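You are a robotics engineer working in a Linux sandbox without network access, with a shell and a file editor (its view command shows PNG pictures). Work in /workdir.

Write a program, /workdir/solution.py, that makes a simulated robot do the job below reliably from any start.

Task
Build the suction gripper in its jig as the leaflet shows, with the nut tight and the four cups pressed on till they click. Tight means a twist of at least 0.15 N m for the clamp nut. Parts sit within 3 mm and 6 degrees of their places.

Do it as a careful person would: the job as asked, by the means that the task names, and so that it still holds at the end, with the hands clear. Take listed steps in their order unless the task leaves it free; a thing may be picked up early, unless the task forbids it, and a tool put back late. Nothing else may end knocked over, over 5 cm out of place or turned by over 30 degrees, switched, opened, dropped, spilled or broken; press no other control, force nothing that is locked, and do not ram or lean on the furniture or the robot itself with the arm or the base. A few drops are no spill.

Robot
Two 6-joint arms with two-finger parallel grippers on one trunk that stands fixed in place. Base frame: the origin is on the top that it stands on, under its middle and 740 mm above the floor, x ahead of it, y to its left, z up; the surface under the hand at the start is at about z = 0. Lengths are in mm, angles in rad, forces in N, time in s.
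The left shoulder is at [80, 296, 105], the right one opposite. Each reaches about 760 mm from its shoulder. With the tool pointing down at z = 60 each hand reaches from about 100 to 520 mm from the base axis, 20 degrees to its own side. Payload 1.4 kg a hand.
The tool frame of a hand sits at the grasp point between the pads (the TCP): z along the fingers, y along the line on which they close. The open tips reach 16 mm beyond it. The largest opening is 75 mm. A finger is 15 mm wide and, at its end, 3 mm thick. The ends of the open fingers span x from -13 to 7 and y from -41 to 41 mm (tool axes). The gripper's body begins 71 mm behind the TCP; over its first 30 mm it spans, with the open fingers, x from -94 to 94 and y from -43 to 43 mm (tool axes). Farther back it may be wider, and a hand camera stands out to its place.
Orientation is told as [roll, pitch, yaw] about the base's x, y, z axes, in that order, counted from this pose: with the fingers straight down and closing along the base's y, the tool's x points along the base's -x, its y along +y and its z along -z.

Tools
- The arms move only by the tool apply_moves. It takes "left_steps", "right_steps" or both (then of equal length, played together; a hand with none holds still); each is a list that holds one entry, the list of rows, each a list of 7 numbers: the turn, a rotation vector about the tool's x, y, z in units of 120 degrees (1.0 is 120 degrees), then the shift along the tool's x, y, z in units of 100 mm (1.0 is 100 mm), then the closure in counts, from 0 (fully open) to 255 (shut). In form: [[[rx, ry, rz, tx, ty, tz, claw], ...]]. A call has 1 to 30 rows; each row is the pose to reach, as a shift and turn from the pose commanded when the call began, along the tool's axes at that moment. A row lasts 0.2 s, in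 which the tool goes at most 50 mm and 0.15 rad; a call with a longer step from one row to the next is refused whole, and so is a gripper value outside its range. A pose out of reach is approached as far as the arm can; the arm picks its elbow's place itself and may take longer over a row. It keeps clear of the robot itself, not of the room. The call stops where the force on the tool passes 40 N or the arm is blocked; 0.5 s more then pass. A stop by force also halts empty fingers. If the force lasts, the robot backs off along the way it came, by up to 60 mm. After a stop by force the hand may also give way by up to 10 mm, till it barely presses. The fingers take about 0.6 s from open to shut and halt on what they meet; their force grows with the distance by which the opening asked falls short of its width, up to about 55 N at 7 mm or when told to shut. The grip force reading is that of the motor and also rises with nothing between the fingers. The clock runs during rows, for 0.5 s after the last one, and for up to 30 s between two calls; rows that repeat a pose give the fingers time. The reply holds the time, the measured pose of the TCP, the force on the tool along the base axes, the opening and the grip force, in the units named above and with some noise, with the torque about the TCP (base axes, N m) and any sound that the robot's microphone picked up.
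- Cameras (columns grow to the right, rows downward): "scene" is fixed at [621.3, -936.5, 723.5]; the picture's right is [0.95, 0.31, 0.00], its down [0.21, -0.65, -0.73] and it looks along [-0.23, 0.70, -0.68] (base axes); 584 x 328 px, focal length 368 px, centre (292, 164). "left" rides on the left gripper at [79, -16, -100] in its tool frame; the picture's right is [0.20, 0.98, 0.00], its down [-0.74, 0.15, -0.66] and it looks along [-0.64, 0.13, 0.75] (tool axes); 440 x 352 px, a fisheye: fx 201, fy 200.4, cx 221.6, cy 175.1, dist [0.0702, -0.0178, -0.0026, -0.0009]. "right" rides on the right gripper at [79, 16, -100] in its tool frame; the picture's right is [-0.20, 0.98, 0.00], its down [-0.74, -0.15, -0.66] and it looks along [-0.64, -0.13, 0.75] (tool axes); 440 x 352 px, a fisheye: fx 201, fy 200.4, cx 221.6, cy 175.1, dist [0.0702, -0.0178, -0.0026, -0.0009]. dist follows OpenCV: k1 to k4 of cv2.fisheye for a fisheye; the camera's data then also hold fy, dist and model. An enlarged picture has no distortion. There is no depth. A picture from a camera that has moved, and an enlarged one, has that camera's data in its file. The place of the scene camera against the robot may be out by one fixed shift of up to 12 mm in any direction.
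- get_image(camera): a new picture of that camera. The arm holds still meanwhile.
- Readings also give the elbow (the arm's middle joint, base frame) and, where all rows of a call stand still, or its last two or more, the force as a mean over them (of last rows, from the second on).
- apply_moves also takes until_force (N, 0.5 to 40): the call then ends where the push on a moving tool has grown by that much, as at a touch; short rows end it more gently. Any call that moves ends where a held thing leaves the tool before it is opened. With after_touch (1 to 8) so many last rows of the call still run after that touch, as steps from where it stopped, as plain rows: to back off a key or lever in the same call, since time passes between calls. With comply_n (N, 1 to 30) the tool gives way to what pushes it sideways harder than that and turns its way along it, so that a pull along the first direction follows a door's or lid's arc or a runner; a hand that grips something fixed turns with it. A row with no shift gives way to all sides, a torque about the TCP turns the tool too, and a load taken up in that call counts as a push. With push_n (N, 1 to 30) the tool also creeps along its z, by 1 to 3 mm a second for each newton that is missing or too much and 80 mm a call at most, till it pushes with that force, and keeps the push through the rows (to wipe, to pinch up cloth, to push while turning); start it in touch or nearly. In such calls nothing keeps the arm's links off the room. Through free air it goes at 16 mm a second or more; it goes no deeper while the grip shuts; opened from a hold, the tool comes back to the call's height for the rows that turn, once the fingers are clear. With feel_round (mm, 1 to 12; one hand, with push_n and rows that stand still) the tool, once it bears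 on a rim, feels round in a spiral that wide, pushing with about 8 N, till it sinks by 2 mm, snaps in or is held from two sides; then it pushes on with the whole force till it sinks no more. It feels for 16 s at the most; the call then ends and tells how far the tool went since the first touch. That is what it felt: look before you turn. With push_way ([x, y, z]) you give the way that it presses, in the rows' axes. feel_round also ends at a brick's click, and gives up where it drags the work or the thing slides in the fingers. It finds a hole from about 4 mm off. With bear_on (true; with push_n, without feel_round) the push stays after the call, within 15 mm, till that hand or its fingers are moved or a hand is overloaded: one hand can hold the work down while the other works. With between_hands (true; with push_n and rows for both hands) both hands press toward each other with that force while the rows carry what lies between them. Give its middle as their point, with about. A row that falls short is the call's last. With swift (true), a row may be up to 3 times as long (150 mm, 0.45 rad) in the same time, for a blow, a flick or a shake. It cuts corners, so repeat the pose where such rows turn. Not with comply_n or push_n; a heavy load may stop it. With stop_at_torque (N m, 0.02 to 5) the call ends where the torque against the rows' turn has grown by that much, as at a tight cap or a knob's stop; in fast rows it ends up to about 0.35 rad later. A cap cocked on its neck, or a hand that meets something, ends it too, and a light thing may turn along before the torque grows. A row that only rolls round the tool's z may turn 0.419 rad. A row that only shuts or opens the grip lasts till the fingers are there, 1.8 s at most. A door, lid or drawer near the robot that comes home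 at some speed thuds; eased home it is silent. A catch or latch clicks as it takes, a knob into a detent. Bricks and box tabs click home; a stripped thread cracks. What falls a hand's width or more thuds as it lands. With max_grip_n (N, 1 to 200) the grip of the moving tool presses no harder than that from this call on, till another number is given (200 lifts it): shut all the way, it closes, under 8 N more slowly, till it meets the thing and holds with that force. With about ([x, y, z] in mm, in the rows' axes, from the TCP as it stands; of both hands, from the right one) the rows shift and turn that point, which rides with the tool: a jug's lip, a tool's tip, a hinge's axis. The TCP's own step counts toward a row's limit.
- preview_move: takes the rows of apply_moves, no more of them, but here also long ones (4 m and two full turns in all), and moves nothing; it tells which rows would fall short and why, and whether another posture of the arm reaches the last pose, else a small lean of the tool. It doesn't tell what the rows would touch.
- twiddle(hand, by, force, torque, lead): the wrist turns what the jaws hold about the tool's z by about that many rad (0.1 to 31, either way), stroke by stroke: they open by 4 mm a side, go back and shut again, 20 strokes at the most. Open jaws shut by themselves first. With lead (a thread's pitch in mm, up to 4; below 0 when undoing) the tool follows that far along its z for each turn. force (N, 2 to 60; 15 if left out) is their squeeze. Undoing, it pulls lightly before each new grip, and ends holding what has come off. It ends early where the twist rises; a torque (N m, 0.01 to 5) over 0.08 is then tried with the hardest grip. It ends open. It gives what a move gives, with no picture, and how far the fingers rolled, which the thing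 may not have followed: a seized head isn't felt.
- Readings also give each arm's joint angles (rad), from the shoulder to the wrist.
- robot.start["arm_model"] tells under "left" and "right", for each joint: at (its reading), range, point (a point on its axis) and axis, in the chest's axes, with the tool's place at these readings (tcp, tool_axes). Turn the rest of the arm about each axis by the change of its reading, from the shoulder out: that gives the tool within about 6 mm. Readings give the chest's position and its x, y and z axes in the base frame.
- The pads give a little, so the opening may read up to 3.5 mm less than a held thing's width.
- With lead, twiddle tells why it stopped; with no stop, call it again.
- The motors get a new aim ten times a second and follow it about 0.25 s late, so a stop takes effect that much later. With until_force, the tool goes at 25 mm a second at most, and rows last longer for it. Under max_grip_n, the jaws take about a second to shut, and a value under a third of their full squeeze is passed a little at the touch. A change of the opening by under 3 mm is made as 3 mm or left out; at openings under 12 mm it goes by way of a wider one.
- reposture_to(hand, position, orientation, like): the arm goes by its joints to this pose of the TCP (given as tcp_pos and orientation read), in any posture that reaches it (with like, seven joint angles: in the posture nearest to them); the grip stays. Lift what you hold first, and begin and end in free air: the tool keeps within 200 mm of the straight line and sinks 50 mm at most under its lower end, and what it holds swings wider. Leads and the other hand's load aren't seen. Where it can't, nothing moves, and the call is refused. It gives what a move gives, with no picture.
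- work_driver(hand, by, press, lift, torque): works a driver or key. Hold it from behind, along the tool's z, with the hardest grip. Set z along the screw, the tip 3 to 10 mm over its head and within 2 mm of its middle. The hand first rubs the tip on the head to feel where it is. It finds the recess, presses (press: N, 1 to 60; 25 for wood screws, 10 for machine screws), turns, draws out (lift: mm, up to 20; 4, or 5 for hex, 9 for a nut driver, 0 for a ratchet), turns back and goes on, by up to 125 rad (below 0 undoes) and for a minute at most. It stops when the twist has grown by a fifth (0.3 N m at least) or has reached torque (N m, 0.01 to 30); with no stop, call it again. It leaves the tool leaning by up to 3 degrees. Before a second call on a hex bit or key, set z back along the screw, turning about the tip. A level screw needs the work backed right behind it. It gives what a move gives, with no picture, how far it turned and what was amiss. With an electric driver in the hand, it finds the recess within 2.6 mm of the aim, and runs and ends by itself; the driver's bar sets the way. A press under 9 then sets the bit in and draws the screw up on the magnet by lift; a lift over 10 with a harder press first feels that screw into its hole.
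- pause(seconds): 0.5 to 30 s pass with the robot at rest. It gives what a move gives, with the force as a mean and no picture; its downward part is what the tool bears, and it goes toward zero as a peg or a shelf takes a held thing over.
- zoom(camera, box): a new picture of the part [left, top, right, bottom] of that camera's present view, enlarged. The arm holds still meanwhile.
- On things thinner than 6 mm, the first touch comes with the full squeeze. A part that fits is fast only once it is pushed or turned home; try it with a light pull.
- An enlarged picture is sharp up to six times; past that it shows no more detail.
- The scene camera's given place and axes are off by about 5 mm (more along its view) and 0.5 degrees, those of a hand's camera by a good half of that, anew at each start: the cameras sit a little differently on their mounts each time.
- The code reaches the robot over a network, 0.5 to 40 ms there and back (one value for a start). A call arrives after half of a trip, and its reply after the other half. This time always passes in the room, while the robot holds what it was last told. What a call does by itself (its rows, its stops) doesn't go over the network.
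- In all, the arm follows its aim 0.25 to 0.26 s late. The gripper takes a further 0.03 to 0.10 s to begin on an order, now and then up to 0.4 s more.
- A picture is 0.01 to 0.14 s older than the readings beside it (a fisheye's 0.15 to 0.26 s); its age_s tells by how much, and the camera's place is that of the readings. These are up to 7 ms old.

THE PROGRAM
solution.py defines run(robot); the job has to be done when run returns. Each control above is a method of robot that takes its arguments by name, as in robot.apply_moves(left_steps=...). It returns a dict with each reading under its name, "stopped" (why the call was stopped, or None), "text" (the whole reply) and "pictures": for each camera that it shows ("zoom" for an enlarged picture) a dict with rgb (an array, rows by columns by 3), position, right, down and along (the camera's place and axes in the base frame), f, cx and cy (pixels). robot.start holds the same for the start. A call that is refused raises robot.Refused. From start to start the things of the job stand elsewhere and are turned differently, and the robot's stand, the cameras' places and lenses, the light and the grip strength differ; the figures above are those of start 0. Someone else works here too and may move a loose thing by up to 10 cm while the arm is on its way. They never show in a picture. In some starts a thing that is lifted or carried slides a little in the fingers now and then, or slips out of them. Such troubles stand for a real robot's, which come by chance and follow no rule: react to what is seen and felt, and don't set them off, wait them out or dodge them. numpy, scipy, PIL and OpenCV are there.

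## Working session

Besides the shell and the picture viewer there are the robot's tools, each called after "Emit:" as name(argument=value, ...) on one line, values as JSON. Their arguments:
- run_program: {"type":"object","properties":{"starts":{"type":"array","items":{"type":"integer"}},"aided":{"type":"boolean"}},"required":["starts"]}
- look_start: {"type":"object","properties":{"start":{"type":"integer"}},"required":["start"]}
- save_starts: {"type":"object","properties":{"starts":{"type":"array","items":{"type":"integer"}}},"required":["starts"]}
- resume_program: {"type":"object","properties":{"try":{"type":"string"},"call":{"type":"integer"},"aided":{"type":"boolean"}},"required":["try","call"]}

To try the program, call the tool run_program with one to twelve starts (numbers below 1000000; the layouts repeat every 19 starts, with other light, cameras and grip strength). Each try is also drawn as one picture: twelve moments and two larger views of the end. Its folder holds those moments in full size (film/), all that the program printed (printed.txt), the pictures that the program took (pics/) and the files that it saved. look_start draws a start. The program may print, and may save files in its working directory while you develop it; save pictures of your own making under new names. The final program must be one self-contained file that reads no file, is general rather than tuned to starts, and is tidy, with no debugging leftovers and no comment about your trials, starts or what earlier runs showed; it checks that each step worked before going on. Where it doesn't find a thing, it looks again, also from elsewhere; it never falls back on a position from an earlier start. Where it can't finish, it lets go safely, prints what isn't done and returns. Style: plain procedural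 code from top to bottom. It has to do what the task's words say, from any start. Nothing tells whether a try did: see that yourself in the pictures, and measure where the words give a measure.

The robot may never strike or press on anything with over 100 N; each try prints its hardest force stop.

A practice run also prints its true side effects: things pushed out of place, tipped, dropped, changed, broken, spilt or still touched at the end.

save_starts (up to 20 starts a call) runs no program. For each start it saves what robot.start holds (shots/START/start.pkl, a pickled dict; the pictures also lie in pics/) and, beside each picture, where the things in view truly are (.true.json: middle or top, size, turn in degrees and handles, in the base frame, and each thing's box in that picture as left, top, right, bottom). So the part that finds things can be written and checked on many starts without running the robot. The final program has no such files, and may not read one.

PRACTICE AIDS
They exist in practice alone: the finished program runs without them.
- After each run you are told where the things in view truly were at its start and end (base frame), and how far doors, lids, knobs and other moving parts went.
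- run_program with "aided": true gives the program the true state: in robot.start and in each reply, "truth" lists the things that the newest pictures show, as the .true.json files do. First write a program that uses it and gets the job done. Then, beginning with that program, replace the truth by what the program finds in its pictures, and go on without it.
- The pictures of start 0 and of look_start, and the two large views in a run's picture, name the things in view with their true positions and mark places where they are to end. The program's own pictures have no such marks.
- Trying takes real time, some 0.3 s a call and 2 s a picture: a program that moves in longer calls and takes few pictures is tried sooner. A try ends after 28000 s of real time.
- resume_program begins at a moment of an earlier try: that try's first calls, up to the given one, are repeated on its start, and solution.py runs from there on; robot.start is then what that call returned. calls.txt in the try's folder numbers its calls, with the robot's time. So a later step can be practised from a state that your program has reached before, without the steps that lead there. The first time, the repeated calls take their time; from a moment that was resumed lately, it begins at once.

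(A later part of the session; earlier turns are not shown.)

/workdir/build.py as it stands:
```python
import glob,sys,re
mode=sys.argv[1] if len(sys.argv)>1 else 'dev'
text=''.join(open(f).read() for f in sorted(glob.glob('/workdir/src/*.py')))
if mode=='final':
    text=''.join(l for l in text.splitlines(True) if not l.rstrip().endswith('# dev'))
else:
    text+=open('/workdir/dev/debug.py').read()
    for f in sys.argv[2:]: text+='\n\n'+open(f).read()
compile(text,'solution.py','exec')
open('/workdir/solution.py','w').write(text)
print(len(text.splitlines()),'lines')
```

```bash
cd /workdir && cp solution.py dev/solution_053_dev.py && python3 build.py final && sed -n 1,560p solution.py
```

```text
2399 lines
import contextlib
import itertools
import re

import cv2
import numpy as np
from scipy import ndimage
from scipy.optimize import least_squares
from scipy.spatial.transform import Rotation

HANDS = ("left", "right")
S = {}  # everything that the program has learnt about the robot and the table


# ---------------------------------------------------------------- geometry

def shift(x, y=0.0, z=0.0):
    T = np.eye(4)
    T[:3, 3] = x if np.ndim(x) else (x, y, z)
    return T


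def turn(axis, angle):
    """Rotation about axis 0, 1 or 2; angle may be an array."""
    angle = np.asarray(angle, float)
    T = np.zeros(angle.shape + (4, 4))
    i, j = (axis + 1) % 3, (axis + 2) % 3
    T[..., axis, axis] = T[..., 3, 3] = 1
    T[..., i, i] = T[..., j, j] = np.cos(angle)
    T[..., j, i] = np.sin(angle)
    T[..., i, j] = -np.sin(angle)
    return T


def motion(v):
    """Pose from a shift (mm) and a rotation vector (rad)."""
    T = shift(v[:3])
    T[:3, :3] = cv2.Rodrigues(np.array(v[3:], float))[0]
    return T


def vector(T):
    return np.r_[T[:3, 3], Rotation.from_matrix(T[:3, :3]).as_rotvec()]


def inv(T):
    return np.linalg.inv(T)


def moved(T, points):
    return np.asarray(points, float) @ T[:3, :3].T + T[:3, 3]


def upright(x, y, yaw=0.0, z=0.0):
    return shift(x, y, z) @ turn(2, yaw)


def yaw_of(T):
    return np.arctan2(-T[0, 1], T[1, 1])


def lean_of(T):
    return np.arccos(np.clip(T[2, 2], -1, 1))


def wrap(angle, period=2 * np.pi):
    return (angle + period / 2) % period - period / 2


def norm(v):
    return np.linalg.norm(v, axis=-1)


def unit(v):
    return v / (norm(v)[..., None] + 1e-12)


def between(A, B, part):
    """The pose that lies this part of the straight way from A to B."""
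    return A @ motion(part * vector(inv(A) @ B))


# -------------------------------------------------------------- kinematics

DOWN = np.diag([-1.0, 1.0, -1.0, 1.0])
AXES = (2, 1, 1, 1, 0, 2)
LINKS = ((20, 0, 0), (0, 0, 264), (-60, 0, 245), (0, 0, 74), (0, 0, 0), (44, 0, 166.2))
Q_LOW = np.array([-2.5, -1.5, 0.45, -1.50, -1.45, -1.99])
Q_HIGH = np.array([2.5, 2.0, 2.95, 1.50, 1.45, 1.99])


def link_frames(hand, q):
    """The frame at the far end of each link; the last one is the tool's."""
    q = np.asarray(q, float)
    T, frames = shift(S[hand]["base"]), []
    for j in range(6):
        T = T @ turn(AXES[j], q[..., j]) @ shift(*LINKS[j])
        frames.append(T)
    return frames


def forward(hand, q):
    return link_frames(hand, q)[-1]


def inverse(hand, T):
    """Joint angles for a tool pose, or for many; NaN where it is too far."""
    R = T[..., :3, :3]
    wrist = T[..., :3, 3] - R @ np.array(LINKS[5]) - S[hand]["base"]
    swing = np.arctan2(wrist[..., 1], wrist[..., 0])
    M = turn(2, -swing)[..., :3, :3] @ R
    pitch = np.arctan2(M[..., 0, 2], M[..., 2, 2]) % (2 * np.pi)
    r = np.hypot(wrist[..., 0], wrist[..., 1]) - LINKS[0][0] - LINKS[3][2] * np.sin(pitch)
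    z = wrist[..., 2] - LINKS[3][2] * np.cos(pitch)
    upper, fore = LINKS[1][2], np.hypot(LINKS[2][0], LINKS[2][2])
    with np.errstate(invalid="ignore"):
        bend = np.arccos((r * r + z * z - upper ** 2 - fore ** 2) / (2 * upper * fore))
    shoulder = np.arctan2(r, z) - np.arctan2(fore * np.sin(bend), upper + fore * np.cos(bend))
    elbow = bend + np.arctan2(-LINKS[2][0], LINKS[2][2])
    return np.stack([swing, shoulder, elbow, pitch - shoulder - elbow,
                     -np.arcsin(np.clip(M[..., 1, 2], -1, 1)),
                     np.arctan2(M[..., 1, 0], M[..., 1, 1])], -1)


def in_range(q, margin=0.0):
    return np.all((q >= Q_LOW + margin) & (q <= Q_HIGH - margin), axis=-1)


def jacobian(hand, q):
    """Shift (mm) and turn (rad) of the TCP in base axes for each rad of a joint."""
    frames = [shift(S[hand]["base"])] + link_frames(hand, q)
    axes = np.array([frames[j + 1][:3, AXES[j]] for j in range(6)])
    levers = np.array([frames[6][:3, 3] - frames[j][:3, 3] for j in range(6)])
    return np.vstack([np.cross(axes, levers).T, axes.T])


# ------------------------------------------------------------------ shapes
# A shape is a list of convex solids, each with the colour it has in soft light.

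WHITE, TABLE, BLACK, STEEL = (165, 165, 158), (78, 80, 82), (30, 30, 31), (135, 136, 137)
BRASS, ORANGE, BLUE, RED = (115, 85, 20), (150, 72, 22), (15, 55, 115), (112, 16, 12)
FINGER, DARK, GREEN, LIME = (45, 45, 45), (60, 60, 60), (35, 85, 50), (125, 145, 15)


def solid(low, high, colour, frame=np.eye(4), step=2.5, marks=3, sunk=0.0, sharp=True):
    """The solid between two anticlockwise rings of corners, with points along its edges.

    marks says which edges count: none (0), those of the lower ring (1), or all (3).
    sunk says how much lower they truly lie, as at the foot of a chamfer. Unless they are sharp, they show only in silhouette.
    """
    low, high = moved(frame, low), moved(frame, high)
    n = len(low)
    nxt = np.roll(np.arange(n), -1)
    sides = unit(np.cross(high[nxt] - low, high - low[nxt]))
    caps = [unit(np.cross(ring - ring.mean(0), ring[nxt] - ring.mean(0)).sum(0)) for ring in (low, high)]
    normals = np.vstack([sides, -caps[0], caps[1]])
    corners = np.vstack([low, high])
    edges = []
    for i in range(n):
        for a, b, face in ((low[i], low[nxt[i]], n), (high[i], high[nxt[i]], n + 1), (low[i], high[i], (i - 1) % n))[:marks]:
            count = max(1, round(norm(b - a) / step))
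            edges += [np.r_[a + (b - a) * (k + 0.5) / count, unit(b - a), normals[i], normals[face], sunk]
                      for k in range(count)]
    middle = (corners.min(0) + corners.max(0)) / 2
    return dict(normals=normals, offsets=(corners @ normals.T).max(0), corners=corners, middle=middle,
                radius=norm(corners - middle).max(), colour=np.array(colour, float), sharp=sharp,
                edges=np.array(edges).reshape(-1, 13))


def placed(shape, T):
    """A shape moved into other axes."""
    R = T[:3, :3].T
    return [dict(part, normals=part["normals"] @ R, offsets=part["offsets"] + part["normals"] @ R @ T[:3, 3],
                 corners=moved(T, part["corners"]), middle=moved(T, part["middle"]),
                 edges=np.c_[moved(T, part["edges"][:, :3]), (part["edges"][:, 3:12].reshape(-1, 3) @ R).reshape(-1, 9),
                             part["edges"][:, 12]])
            for part in shape]


def ring(radius, z, x=0.0, y=0.0, n=28):
    a = (np.arange(n) + 0.5) * 2 * np.pi / n
    return np.c_[x + radius * np.cos(a), y + radius * np.sin(a), np.full(n, float(z))]


def oblong(x0, x1, y0, y1, z, rounding=0.0):
    points = []
    for k, (x, y) in enumerate(((x1, y1), (x0, y1), (x0, y0), (x1, y0))):
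        centre = np.array([x, y]) - rounding * np.sign([x - (x0 + x1) / 2, y - (y0 + y1) / 2])
        for a in (k + np.linspace(0, 1, 4 if rounding else 1)) * np.pi / 2:
            points.append([*(centre + rounding * np.array([np.cos(a), np.sin(a)])), z])
    return np.array(points)


def block(x0, x1, y0, y1, z0, z1, colour, rounding=0.0, **more):
    return [solid(oblong(x0, x1, y0, y1, z0, rounding), oblong(x0, x1, y0, y1, z1, rounding), colour, **more)]


def turned(profile, colour, x=0.0, y=0.0, n=28, **more):
    """A round body from its (radius, height) profile."""
    return [solid(ring(r0, z0, x, y, n), ring(r1, z1, x, y, n), colour, **more)
            for (r0, z0), (r1, z1) in zip(profile, profile[1:]) if z1 > z0]


def bore(radius, z, colour, x=0.0, y=0.0, shade=0.4, sunk=0.0):
    """The mouth of a hole, as a dark disc."""
    return turned([(radius, z), (radius, z + 0.02)], shade * np.array(colour), x, y, n=20, marks=1, step=1.5, sunk=sunk)


def across(profile, colour, z, n=20):
    """A round body that lies along x at height z."""
    return turned(profile, colour, n=n, frame=shift(0, 0, z) @ turn(1, np.pi / 2))


def hull(x0, x1, y0, y1, z0, z1, rounding=0.0, frame=np.eye(4)):
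    """A box with rounded upright edges, for keeping clear of: its pose, half sizes and rounding."""
    low, high = np.array([x0, y0, z0], float), np.array([x1, y1, z1], float)
    return frame @ shift((low + high) / 2), (high - low) / 2, rounding


def drum(radius, z0, z1, frame=np.eye(4)):
    return hull(-radius, radius, -radius, radius, z0, z1, radius, frame)


def filled(hulls, margin=0.0):
    """Hulls as a shape that can hide other things."""
    return [s for T, (x, y, z), rounding in hulls
            for s in block(-x - margin, x + margin, -y - margin, y + margin, -z - margin, z + margin, FINGER,
                           0.9 * rounding, frame=T, marks=0)]


def fingers(gap):
    """Both fingers in the tool's axes, from their back edge, front edge, recess and thickness at each depth."""
    shape = []
    for side in (1, -1):
        cuts = [oblong(back, front, *sorted((side * (gap / 2 + recess), side * (gap / 2 + thick))), z)
                for z, back, front, recess, thick in FINGER_CUTS]
        shape += [solid(low, high, FINGER, step=1.5, marks=3 * (k < 3)) for k, (high, low) in enumerate(zip(cuts, cuts[1:]))]
    return shape + block(-94, 10, -70, 70, -101, -64, FINGER, marks=0)


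FINGER_CUTS = ((16, 1, 5.5, 0, 1.5), (13.5, -7, 7, 0, 2), (-12, -28, 7, 0, 6.5), (-42, -45, 7, 1.8, 19), (-64, -58, 7, 2, 30))
SEATS = ((95, 0), (-95, 0), (0, 60), (0, -60))
FLOOR = 10.5  # height of the bottom of the jig's holes
SHEET = shift(0, -96, 0) @ turn(0, 1.082)  # the leaflet's face on its stand
PRINT = ((-197, 52, 274, 293, 6), (-190, -112, 195, 236, 4), (-88, -12, 195, 236, 2), (15, 88, 195, 236, 2), (115, 188, 195, 243, 2),
         (120, 183, 217, 243, 4), (-188, -112, 102, 140, 2), (-180, -125, 117, 150, 4), (-66, -39, 124, 149, 9), (-98, -15, 93, 126, 4),
         (3, 82, 93, 120, 4), (115, 188, 102, 145, 3), (-182, -120, 15, 60, 3), (-72, 18, 16, 62, 8), (76, 180, 5, 75, 5),
         (78, 175, 32, 47, 5))  # the patches of ink on it: left, right, bottom, top, darkness
COIL = np.array([[7 * np.cos(2 * np.pi * t), 7 * np.sin(2 * np.pi * t), 1 + 5.5 * np.clip(t, 0, 4)] for t in np.arange(-0.5, 5, 0.05)])
MAST = shift(0, 0, 85) @ turn(1, -0.3)

# tint: the map in which a kind stands out; middle: a point well inside it; size: its radius seen from above;
# folds: how often it fits onto itself in one turn (0 for a round thing); rough: how blurred its outline is (mm);
# falls: the leans (degrees) at which it may come to rest if it falls over.
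KINDS = {
    "jig": dict(
        tint="light", middle=(0, 0, 23), size=140, folds=2, hulls=[hull(-120, 120, -82, 82, 0, 23, 10)],
        shape=block(-120, 120, -82, 82, FLOOR, 23, WHITE, 10, step=6) + block(-120, 120, -82, 82, 0, FLOOR, BLACK, 10, marks=0)
        + block(-25.4, 25.4, -25.4, 25.4, 23, 23.02, DARK, marks=1, sunk=1)
        + [s for x, y in SEATS for s in bore(9.4, 23, WHITE, x, y, sunk=0.9)]),
    "leaflet": dict(hulls=[hull(-210, 210, 0, 300, -120, 0, frame=SHEET)], shape=block(-210, 210, 0, 297, -1, 0, WHITE, frame=SHEET, step=8)),
    "wall": dict(hulls=[hull(-2000, 2000, 0, 900, -800, 1500)], shape=[]),
    "tray": dict(
        tint="green", middle=(0, 0, 20), size=60, folds=4, rough=1.6, hulls=[hull(-52, 52, -52, 52, 0, 26, 14), drum(36, 0, 72)],
        shape=block(-47.7, 47.7, -47.7, 47.7, 0, 23, GREEN, 8, step=4, sharp=False)
        + turned([(33.8 * np.sin(a), 35.3 - 33.8 * np.cos(a)) for a in np.linspace(0.9, 2.9, 6)], LIME, n=16, step=8, sharp=False)),
    "mast": dict(
        tint="light", middle=(0, 0, 30), size=55, folds=0,
        hulls=[drum(60, 0, 42), drum(45, 0, 110), drum(30, 0, 900, MAST)], shape=turned([(55, 0), (55, 38)], STEEL)),
    "hub": dict(
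        tint="light", middle=(0, 0, 22), size=35, folds=4, falls=(90, 114.5), hulls=[hull(-25, 25, -25, 25, 0, 22), drum(7, 0, 69)],
        shape=block(-24.9, 24.9, -24.9, 24.9, 0.4, 21.7, STEEL)
        + turned([(7, 21.7), (7, 57.5), (4.6, 58.4), (4, 58.4), (4, 67.7), (3, 69)], STEEL, step=1.5)),
    "stem": dict(
        tint="brass", middle=(0, 0, 16), size=9, folds=0, falls=(90, 96), hulls=[drum(9, 0, 22), drum(5, 0, 71)],
        shape=turned([(8.2, 0), (9, 0.8), (9, 21.9), (5, 21.9), (5, 61.4), (4, 62.4), (4, 69.9), (2.9, 71)], BRASS, step=1.5)),
    "long arm": dict(
        tint="blue", middle=(0, 0, 12), size=110, folds=2, hulls=[hull(-110, 110, -12, 12, 0, 16)],
        shape=block(-110, -12.5, -12, 12, 0, 16, BLUE) + block(12.5, 110, -12, 12, 0, 16, BLUE)
        + block(-12.5, 12.5, -12, 12, 0, 8, BLUE) + bore(7.9, 8, BLUE) + bore(5.7, 16, BLUE, 95) + bore(5.7, 16, BLUE, -95)),
    "short arm": dict(
        tint="red", middle=(0, 0, 12), size=76, folds=2, hulls=[hull(-12, 12, -75, 75, 0, 16), hull(-3, 3, -20, 20, 0, 22)],
        shape=block(-12, 12, -75, -12.5, 0, 16, RED) + block(-12, 12, 12.5, 75, 0, 16, RED)
        + block(-12, 12, -12.5, 12.5, 8, 16, RED) + bore(7.9, 16, RED) + bore(5.7, 16, RED, 0, 60) + bore(5.7, 16, RED, 0, -60)
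        + [s for y in (17, -17) for s in turned([(2.5, 16), (2.5, 22)], STEEL, 0, y, n=10, marks=0)]),
    "ejector": dict(
        tint="dark", middle=(0, 0, 14), size=30, folds=1, hulls=[hull(-15, 15, -24, 24, 0, 22), hull(-29, 38, -8, 8, 3, 19)],
        shape=block(-14.9, 14.9, -24, 24, 0, 22, BLACK, 3) + across([(5, 15), (5, 17)], STEEL, 11)
        + across([(7, 17), (8, 18), (8, 36.9), (7, 37.9)], WHITE, 11)
        + across([(5.5, -26), (5.5, -15)], BRASS, 11) + across([(5.5, -29), (5.5, -26)], BLUE, 11)
        + bore(7.5, 22, BLACK) + bore(3, 22, BLACK, 0, 17) + bore(3, 22, BLACK, 0, -17)),
    "nut": dict(
        tint="brass", middle=(0, 0, 12), size=15, folds=0, rough=1.3, falls=(90, 180), hulls=[drum(15, 0, 18)],
        shape=turned([(7.4, 0), (7.4, 5), (15.05, 5), (15.05, 17), (14.1, 18)], BRASS, step=1.5)
        + bore(4.3, 18, BRASS, sunk=0.7) + bore(4.3, -0.02, BRASS, sunk=-0.7)),
    "spring": dict(
        tint="busy", middle=(0, 0, 12), size=8, folds=0, rough=1.0, falls=(90,), hulls=[drum(8, 0, 24)],
        shape=turned([(7.8, 0.5), (7.8, 23.3)], STEEL, step=1.5) + bore(6, 23.3, STEEL, shade=0.6)),
    "cup": dict(
        tint="orange", middle=(0, 0, 22), size=20, folds=0, falls=(67, 79, 180), hulls=[drum(20, 10, 31), drum(10, 0, 31)],
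        shape=turned([(10, 0), (10, 10), (17, 14.6), (17, 15.2), (11.3, 20), (20, 30), (20, 30.8)], ORANGE, step=1.5, sharp=False)),
}


def heights(kind, T):
    return np.sort(moved(T, np.vstack([part["corners"] for part in KINDS[kind]["shape"]]))[:, 2])


def tipped(kind, lean):
    """A thing's pose when it touches the table and leans toward x."""
    return shift(0, 0, -heights(kind, turn(1, lean))[0]) @ turn(1, lean)


def rests_of(kind):
    """The ways in which a thing can rest on the table; in the first it stands as it should."""
    return [np.eye(4)] + [tipped(kind, np.radians(lean)) for lean in KINDS[kind].get("falls", ())]


def rest_of(kind, T):
    return min(rests_of(kind), key=lambda rest: abs(lean_of(rest) - lean_of(T)))


def is_lying(T):
    return 0.4 < lean_of(T) < 2.8


def on_table(kind, T):
    """The nearest pose in which a thing rests on the table."""
    rest = rest_of(kind, T)
    return upright(T[0, 3], T[1, 3], np.arctan2(T[1, 2], T[0, 2]) if is_lying(rest) else yaw_of(T)) @ rest


def is_perched(kind, T):
    """Whether a part leans on or lies on another thing."""
    return np.abs(heights(kind, T) - heights(kind, on_table(kind, T))).max() > 6


def twins(kind, T):
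    """All the poses in which a part is the same as at T."""
    folds = KINDS[kind]["folds"] or 24
    return T @ turn(2, np.arange(folds) * 2 * np.pi / folds)


def nearest_twin(kind, T, like):
    """Of the poses in which a thing looks the same as at T, the one nearest to another."""
    spin, folds = yaw_of(inv(T) @ like), KINDS[kind]["folds"]
    return T @ turn(2, spin - wrap(spin, 2 * np.pi / folds) if folds else spin)


def corners_of(kind, T):
    signs = np.array(list(itertools.product((-1, 1), repeat=3)))
    return np.vstack([moved(T @ frame, signs * half) for frame, half, _ in KINDS[kind]["hulls"]])


# ------------------------------------------------------------------ vision

def prepared(picture, pose=None):
    """Adds the camera's pose and the picture as lightness and two white-balanced colour planes."""
    told = shift(picture["position"])
    told[:3, :3] = Rotation.from_matrix(np.c_[picture["right"], picture["down"], picture["along"]]).as_matrix()
    rgb, white = picture["rgb"], np.ones(3, np.float32)
    sample = np.float32(rgb[::4, ::4].reshape(-1, 3))
    sample = sample[(np.ptp(sample, axis=1) < 0.3 * sample.max(1)) & (sample.min(1) > 25) & (sample.max(1) < 250)]
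    if len(sample) > 200:
        white = np.median(sample / sample.mean(1, keepdims=True), axis=0)
    return dict(picture, told=told, pose=told if pose is None else pose, white=white, planes=planes_of(rgb / white),
                size=rgb.shape[1::-1], tints={})


def planes_of(rgb):
    return rgb @ np.array([[0.3, 1, 0.5], [0.55, -1, 0.5], [0.15, 0, -1]], np.float32)


def project(picture, points):
    """Pixels of points given in the camera's own axes."""
    x, y, z = np.moveaxis(np.asarray(points, float), -1, 0)
    if picture.get("model") == "fisheye":
        r = np.hypot(x, y) + 1e-9
        t = np.minimum(np.arctan2(r, z), 1.4)
        scale = t * np.polyval([*picture["dist"][::-1], 1], t * t) / r
    else:
        scale = 1 / np.maximum(z, 1e-3)
    return np.stack([picture["f"] * scale * x + picture["cx"] - 0.5,
                     picture.get("fy", picture["f"]) * scale * y + picture["cy"] - 0.5], -1)


def pixels(picture, points):
    return project(picture, moved(inv(picture["pose"]), points))


def inside(picture, uv, border=2.0):
    return np.all((uv >= border) & (uv <= np.array(picture["size"]) - 1 - border), axis=-1)


def sampled(image, uv):
    flat = np.ascontiguousarray(uv, np.float32).reshape(-1, uv.shape[-2], 2)
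    values = cv2.remap(image, flat, None, cv2.INTER_LINEAR, borderMode=cv2.BORDER_REPLICATE)
    return values.reshape(uv.shape[:-1] + image.shape[2:])


def cast(eye, rays, bodies):
    """Distance to, and shaded colour of, what each ray meets among (shape, pose) bodies."""
    depth, colour = np.full(len(rays), 1e9), np.tile(np.array(TABLE, float), (len(rays), 1))
    for shape, T in bodies:
        origin, local = moved(inv(T), eye), rays @ T[:3, :3]
        for part in shape:
            towards = part["middle"] - origin
            near = np.flatnonzero((local @ towards) ** 2 > towards @ towards - part["radius"] ** 2)
            if not len(near):
                continue
            slope = local[near] @ part["normals"].T
            t = (part["offsets"] - part["normals"] @ origin) / np.where(np.abs(slope) < 1e-9, 1e-9, slope)
            entries = np.where(slope < -1e-9, t, -1e9)
            enter, leave = entries.max(1), np.where(slope >= -1e-9, t, 1e9).min(1)
            hit = (enter < leave) & (enter > 0) & (enter < depth[near])
            up = part["normals"][entries.argmax(1)[hit]] @ T[2, :3]
            depth[near[hit]] = enter[hit]
            colour[near[hit]] = part["colour"] * (0.62 + 0.38 * np.maximum(up, -0.5))[:, None]
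    return depth, colour


def outline(picture, shape, T, others, most=500, faint=False):
    """Visible edge points of a shape: own coordinates, normals in the picture, and the change of colour across.

    With faint, it includes the stretches of the silhouette that have much the colour of what lies behind.
    """
    eye = picture["pose"][:3, 3]
    edges = np.vstack([np.c_[part["edges"], np.full(len(part["edges"]), part["sharp"])] for part in shape])
    sight = moved(inv(T), eye) - edges[:, :3]
    front = np.c_[np.sum(sight * edges[:, 6:9], 1), np.sum(sight * edges[:, 9:12], 1)] > 0
    crease = front.all(1) & (np.sum(edges[:, 6:9] * edges[:, 9:12], 1) < 0.6)
    edges = edges[(front[:, 0] != front[:, 1]) | crease]
    edges = edges[inside(picture, pixels(picture, moved(T, edges[:, :3])), 4)]
    edges = edges[np.linspace(0, len(edges) - 1, min(len(edges), 2 * most)).astype(int)]
    points, along = moved(T, edges[:, :3]), edges[:, 3:6] @ T[:3, :3].T
    reach = norm(points - eye)
    across = unit(np.cross(along, points - eye))
    uv = pixels(picture, points)
    tangent = unit(pixels(picture, points + 0.1 * along) - uv)
    normal = np.c_[-tangent[:, 1], tangent[:, 0]]
    px_per_mm = np.sum((pixels(picture, points + 0.1 * across) - uv) * normal, 1) / 0.1
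    aside = across / np.where(np.abs(px_per_mm) < 1e-3, 1e-3, px_per_mm)[:, None]
    rays = unit(points - eye + np.array([-2.5, -0.3, 0.3, 2.5])[:, None, None] * aside)
    depth, colour = cast(eye, rays.reshape(-1, 3), [(shape, T), *others])
    depth, colour = depth.reshape(4, -1), planes_of(colour.reshape(4, -1, 3))
    change = colour[2] - colour[1]
    clean = np.maximum(norm(colour[0] - colour[1]), norm(colour[3] - colour[2])) < 0.45 * np.maximum(norm(change), 12)
    marked = np.where(np.ptp(depth[1:3], axis=0) > 4, faint | (norm(change) > 12), edges[:, 13] * norm(change) > 12)
    keep = clean & marked & (depth[1:3].max(0) > reach - 0.3 - norm(aside))
    return edges[keep, :3] - edges[keep, 12:13] * [0, 0, 1], normal[keep], change[keep]


def responses(picture, uv, normal, change, reach):
    """How strongly the picture shows the expected change at each half pixel along the normals.

    With no change given, any counts, lightness most: that is exact on shiny things, whose rims lose their colour.
    """
    steps = np.arange(-reach - 2, reach + 2.1, 0.5)
    line = uv[:, None] + steps[:, None] * normal[:, None]
    tangent = np.c_[-normal[:, 1], normal[:, 0]][:, None]
    profile = sum(sampled(picture["planes"], line + k * tangent) for k in (-1.2, 0, 1.2)) / 3
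    slope = ndimage.gaussian_filter1d(profile, 1.8, axis=1, order=1) * 2
    if change is None:
        response = norm(slope * [1, 0.35, 0.35])
    else:
        coloured = norm(change[:, 1:]) > 25
        response = np.einsum("nsc,nc->ns", slope, unit(change * np.where(coloured[:, None], [0.05, 1, 1], [1, 0, 0])))
        response[~coloured] -= 0.5 * norm(slope[~coloured][..., 1:])
    response[~inside(picture, line, 1)] = 0
    return steps[4:-4], response[:, 4:-4]


def matches(picture, uv, normal, change, reach):
    """Offset along each normal to the likeliest edge, and its strength."""
    steps, response = responses(picture, uv, normal, change, reach)
    peak = (response[:, 1:-1] > response[:, :-2]) & (response[:, 1:-1] >= response[:, 2:])
    merit = np.where(peak, np.minimum(response[:, 1:-1], 25) * np.exp(-(steps[1:-1] / reach) ** 2), 0)
    best, rows = merit.argmax(1) + 1, np.arange(len(uv))
    a, b, c = response[rows, best - 1], response[rows, best], response[rows, best + 1]
    return steps[best] + 0.25 * np.clip((a - c) / np.minimum(a - 2 * b + c, -1e-6), -1, 1), np.where(merit.max(1) > 0, b, 0)


def fit_pose(pictures, shape, T0, spread, others=(), reaches=(8, 4, 2.5), frame=None, start=np.zeros(6), most=500, finish=()):
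    """Moves a shape until its edges lie on those in the pictures.

    spread says how far it may be from T0, in mm and rad along the axes of frame (its own, if none is given).
    Returns the pose, the share of its edges that were found, their number, and the pose's covariance.
    """
    frame = T0 if frame is None else frame
    x, rest = np.array(start, float), inv(frame) @ T0
    prior, nudges = np.diag(1 / np.square(spread)), np.diag([0.01] * 3 + [1e-4] * 3)
    share, count, stiffness = 0.0, 0, prior
    for stage, reach in enumerate([*reaches, *finish]):
        T, found = frame @ motion(x) @ rest, []
        for picture in pictures:
            points, normal, change = outline(picture, shape, T, others, most, stage >= len(reaches))
            if len(points):
                uv = pixels(picture, moved(T, points))
                offset, strength = matches(picture, uv, normal, change if stage < len(reaches) else None, reach)
                found.append((picture, points, normal, np.sum(uv * normal, 1) + offset, strength))
        if not found:
            return T, 0.0, 0, inv(prior)
        strength = np.concatenate([f[4] for f in found])
        trust = np.clip((strength - 1) / 3, 0, 1)

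        def misses(v):
            P = frame @ motion(v) @ rest
            return np.concatenate([np.sum(pixels(f[0], moved(P, f[1])) * f[2], 1) - f[3] for f in found])

        for scale in np.geomspace(0.6 * reach, max(0.15 * reach, 0.5), 4):
            miss = misses(x)
            J = np.array([(misses(x + nudge) - miss) / nudge.sum() for nudge in nudges])
            weight = trust / (1 + (miss / scale) ** 2) ** 2 / (2 * scale) ** 2
            stiffness = (J * weight) @ J.T + prior
            x = x - np.linalg.solve(stiffness, (J * weight) @ miss + prior @ x)
        good = (np.abs(misses(x)) < 0.48 * reach) & (strength > 1.8)
        share, count = good.mean(), int(good.sum())
    return frame @ motion(x) @ rest, share, count, inv(stiffness)


def narrowing(picture, kind, T, reach):
    """How far to seek a thing's edges (pixels) in each round of a fit, beginning with reach (mm)."""
    scale = scale_at(picture, moved(T, KINDS[kind]["middle"]))
    last = max(2.5, KINDS[kind].get("rough", 0.55) * scale)
    first = max(1.2 * last, reach * scale)
    return np.geomspace(first, last, 3 + int(np.log2(first / last)))


# ----------------------------------------------------------- finding things

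HUES = {"red": (-14, 11, 0.5), "orange": (13, 33, 0.5), "brass": (35, 58, 0.42), "green": (61, 170, 0.3), "blue": (195, 230, 0.5)}
ENOUGH = {"light": 0.25, "dark": 0.35, "busy": 0.2}  # how much a thing has to stand out; 0.5 for a colour


def tint_of(rgb, tint):
    """How much each pixel has of a colour, of lightness or of darkness."""
    hue, saturation, value = cv2.split(cv2.cvtColor(rgb.astype(np.float32), cv2.COLOR_RGB2HSV))
    if tint in HUES:
        low, high, least = HUES[tint]
        off = np.abs(wrap(hue - (low + high) / 2, 360)) - (high - low) / 2
        return np.clip(0.5 - off / 4, 0, 1) * np.clip((saturation - least) * 8 + 0.5, 0, 1) * (value > 12)
    return np.log(value + 4) * (-1 if tint == "dark" else 1)


def tint_map(picture, tint, px_per_mm):
    """A picture's map of one tint; "busy" is fine detail, such as a spring's wire."""
    blur = 2 ** np.clip(np.round(np.log2(0.6 * px_per_mm) * 2) / 2, -0.5, 2) if tint == "busy" else 0.7
    if (tint, blur) not in picture["tints"]:
        picture["tints"] = {key: values for key, values in picture["tints"].items() if key[0] == tint}
        if tint == "busy":
            light = np.log(picture["planes"][..., 0] + 4)
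            detail = np.abs(cv2.GaussianBlur(light, (0, 0), blur) - cv2.GaussianBlur(light, (0, 0), 2.5 * blur))
            values = np.clip(cv2.GaussianBlur(detail, (0, 0), 1.5 * blur) / 0.05, 0, 1)
        else:
            strips = np.array_split(picture["rgb"], 1 + picture["rgb"].size // 1500000)
            values = np.vstack([tint_of(cv2.GaussianBlur(strip / picture["white"], (0, 0), blur), tint) for strip in strips])
        picture["tints"][tint, blur] = np.float32(values)
    return picture["tints"][tint, blur]
```

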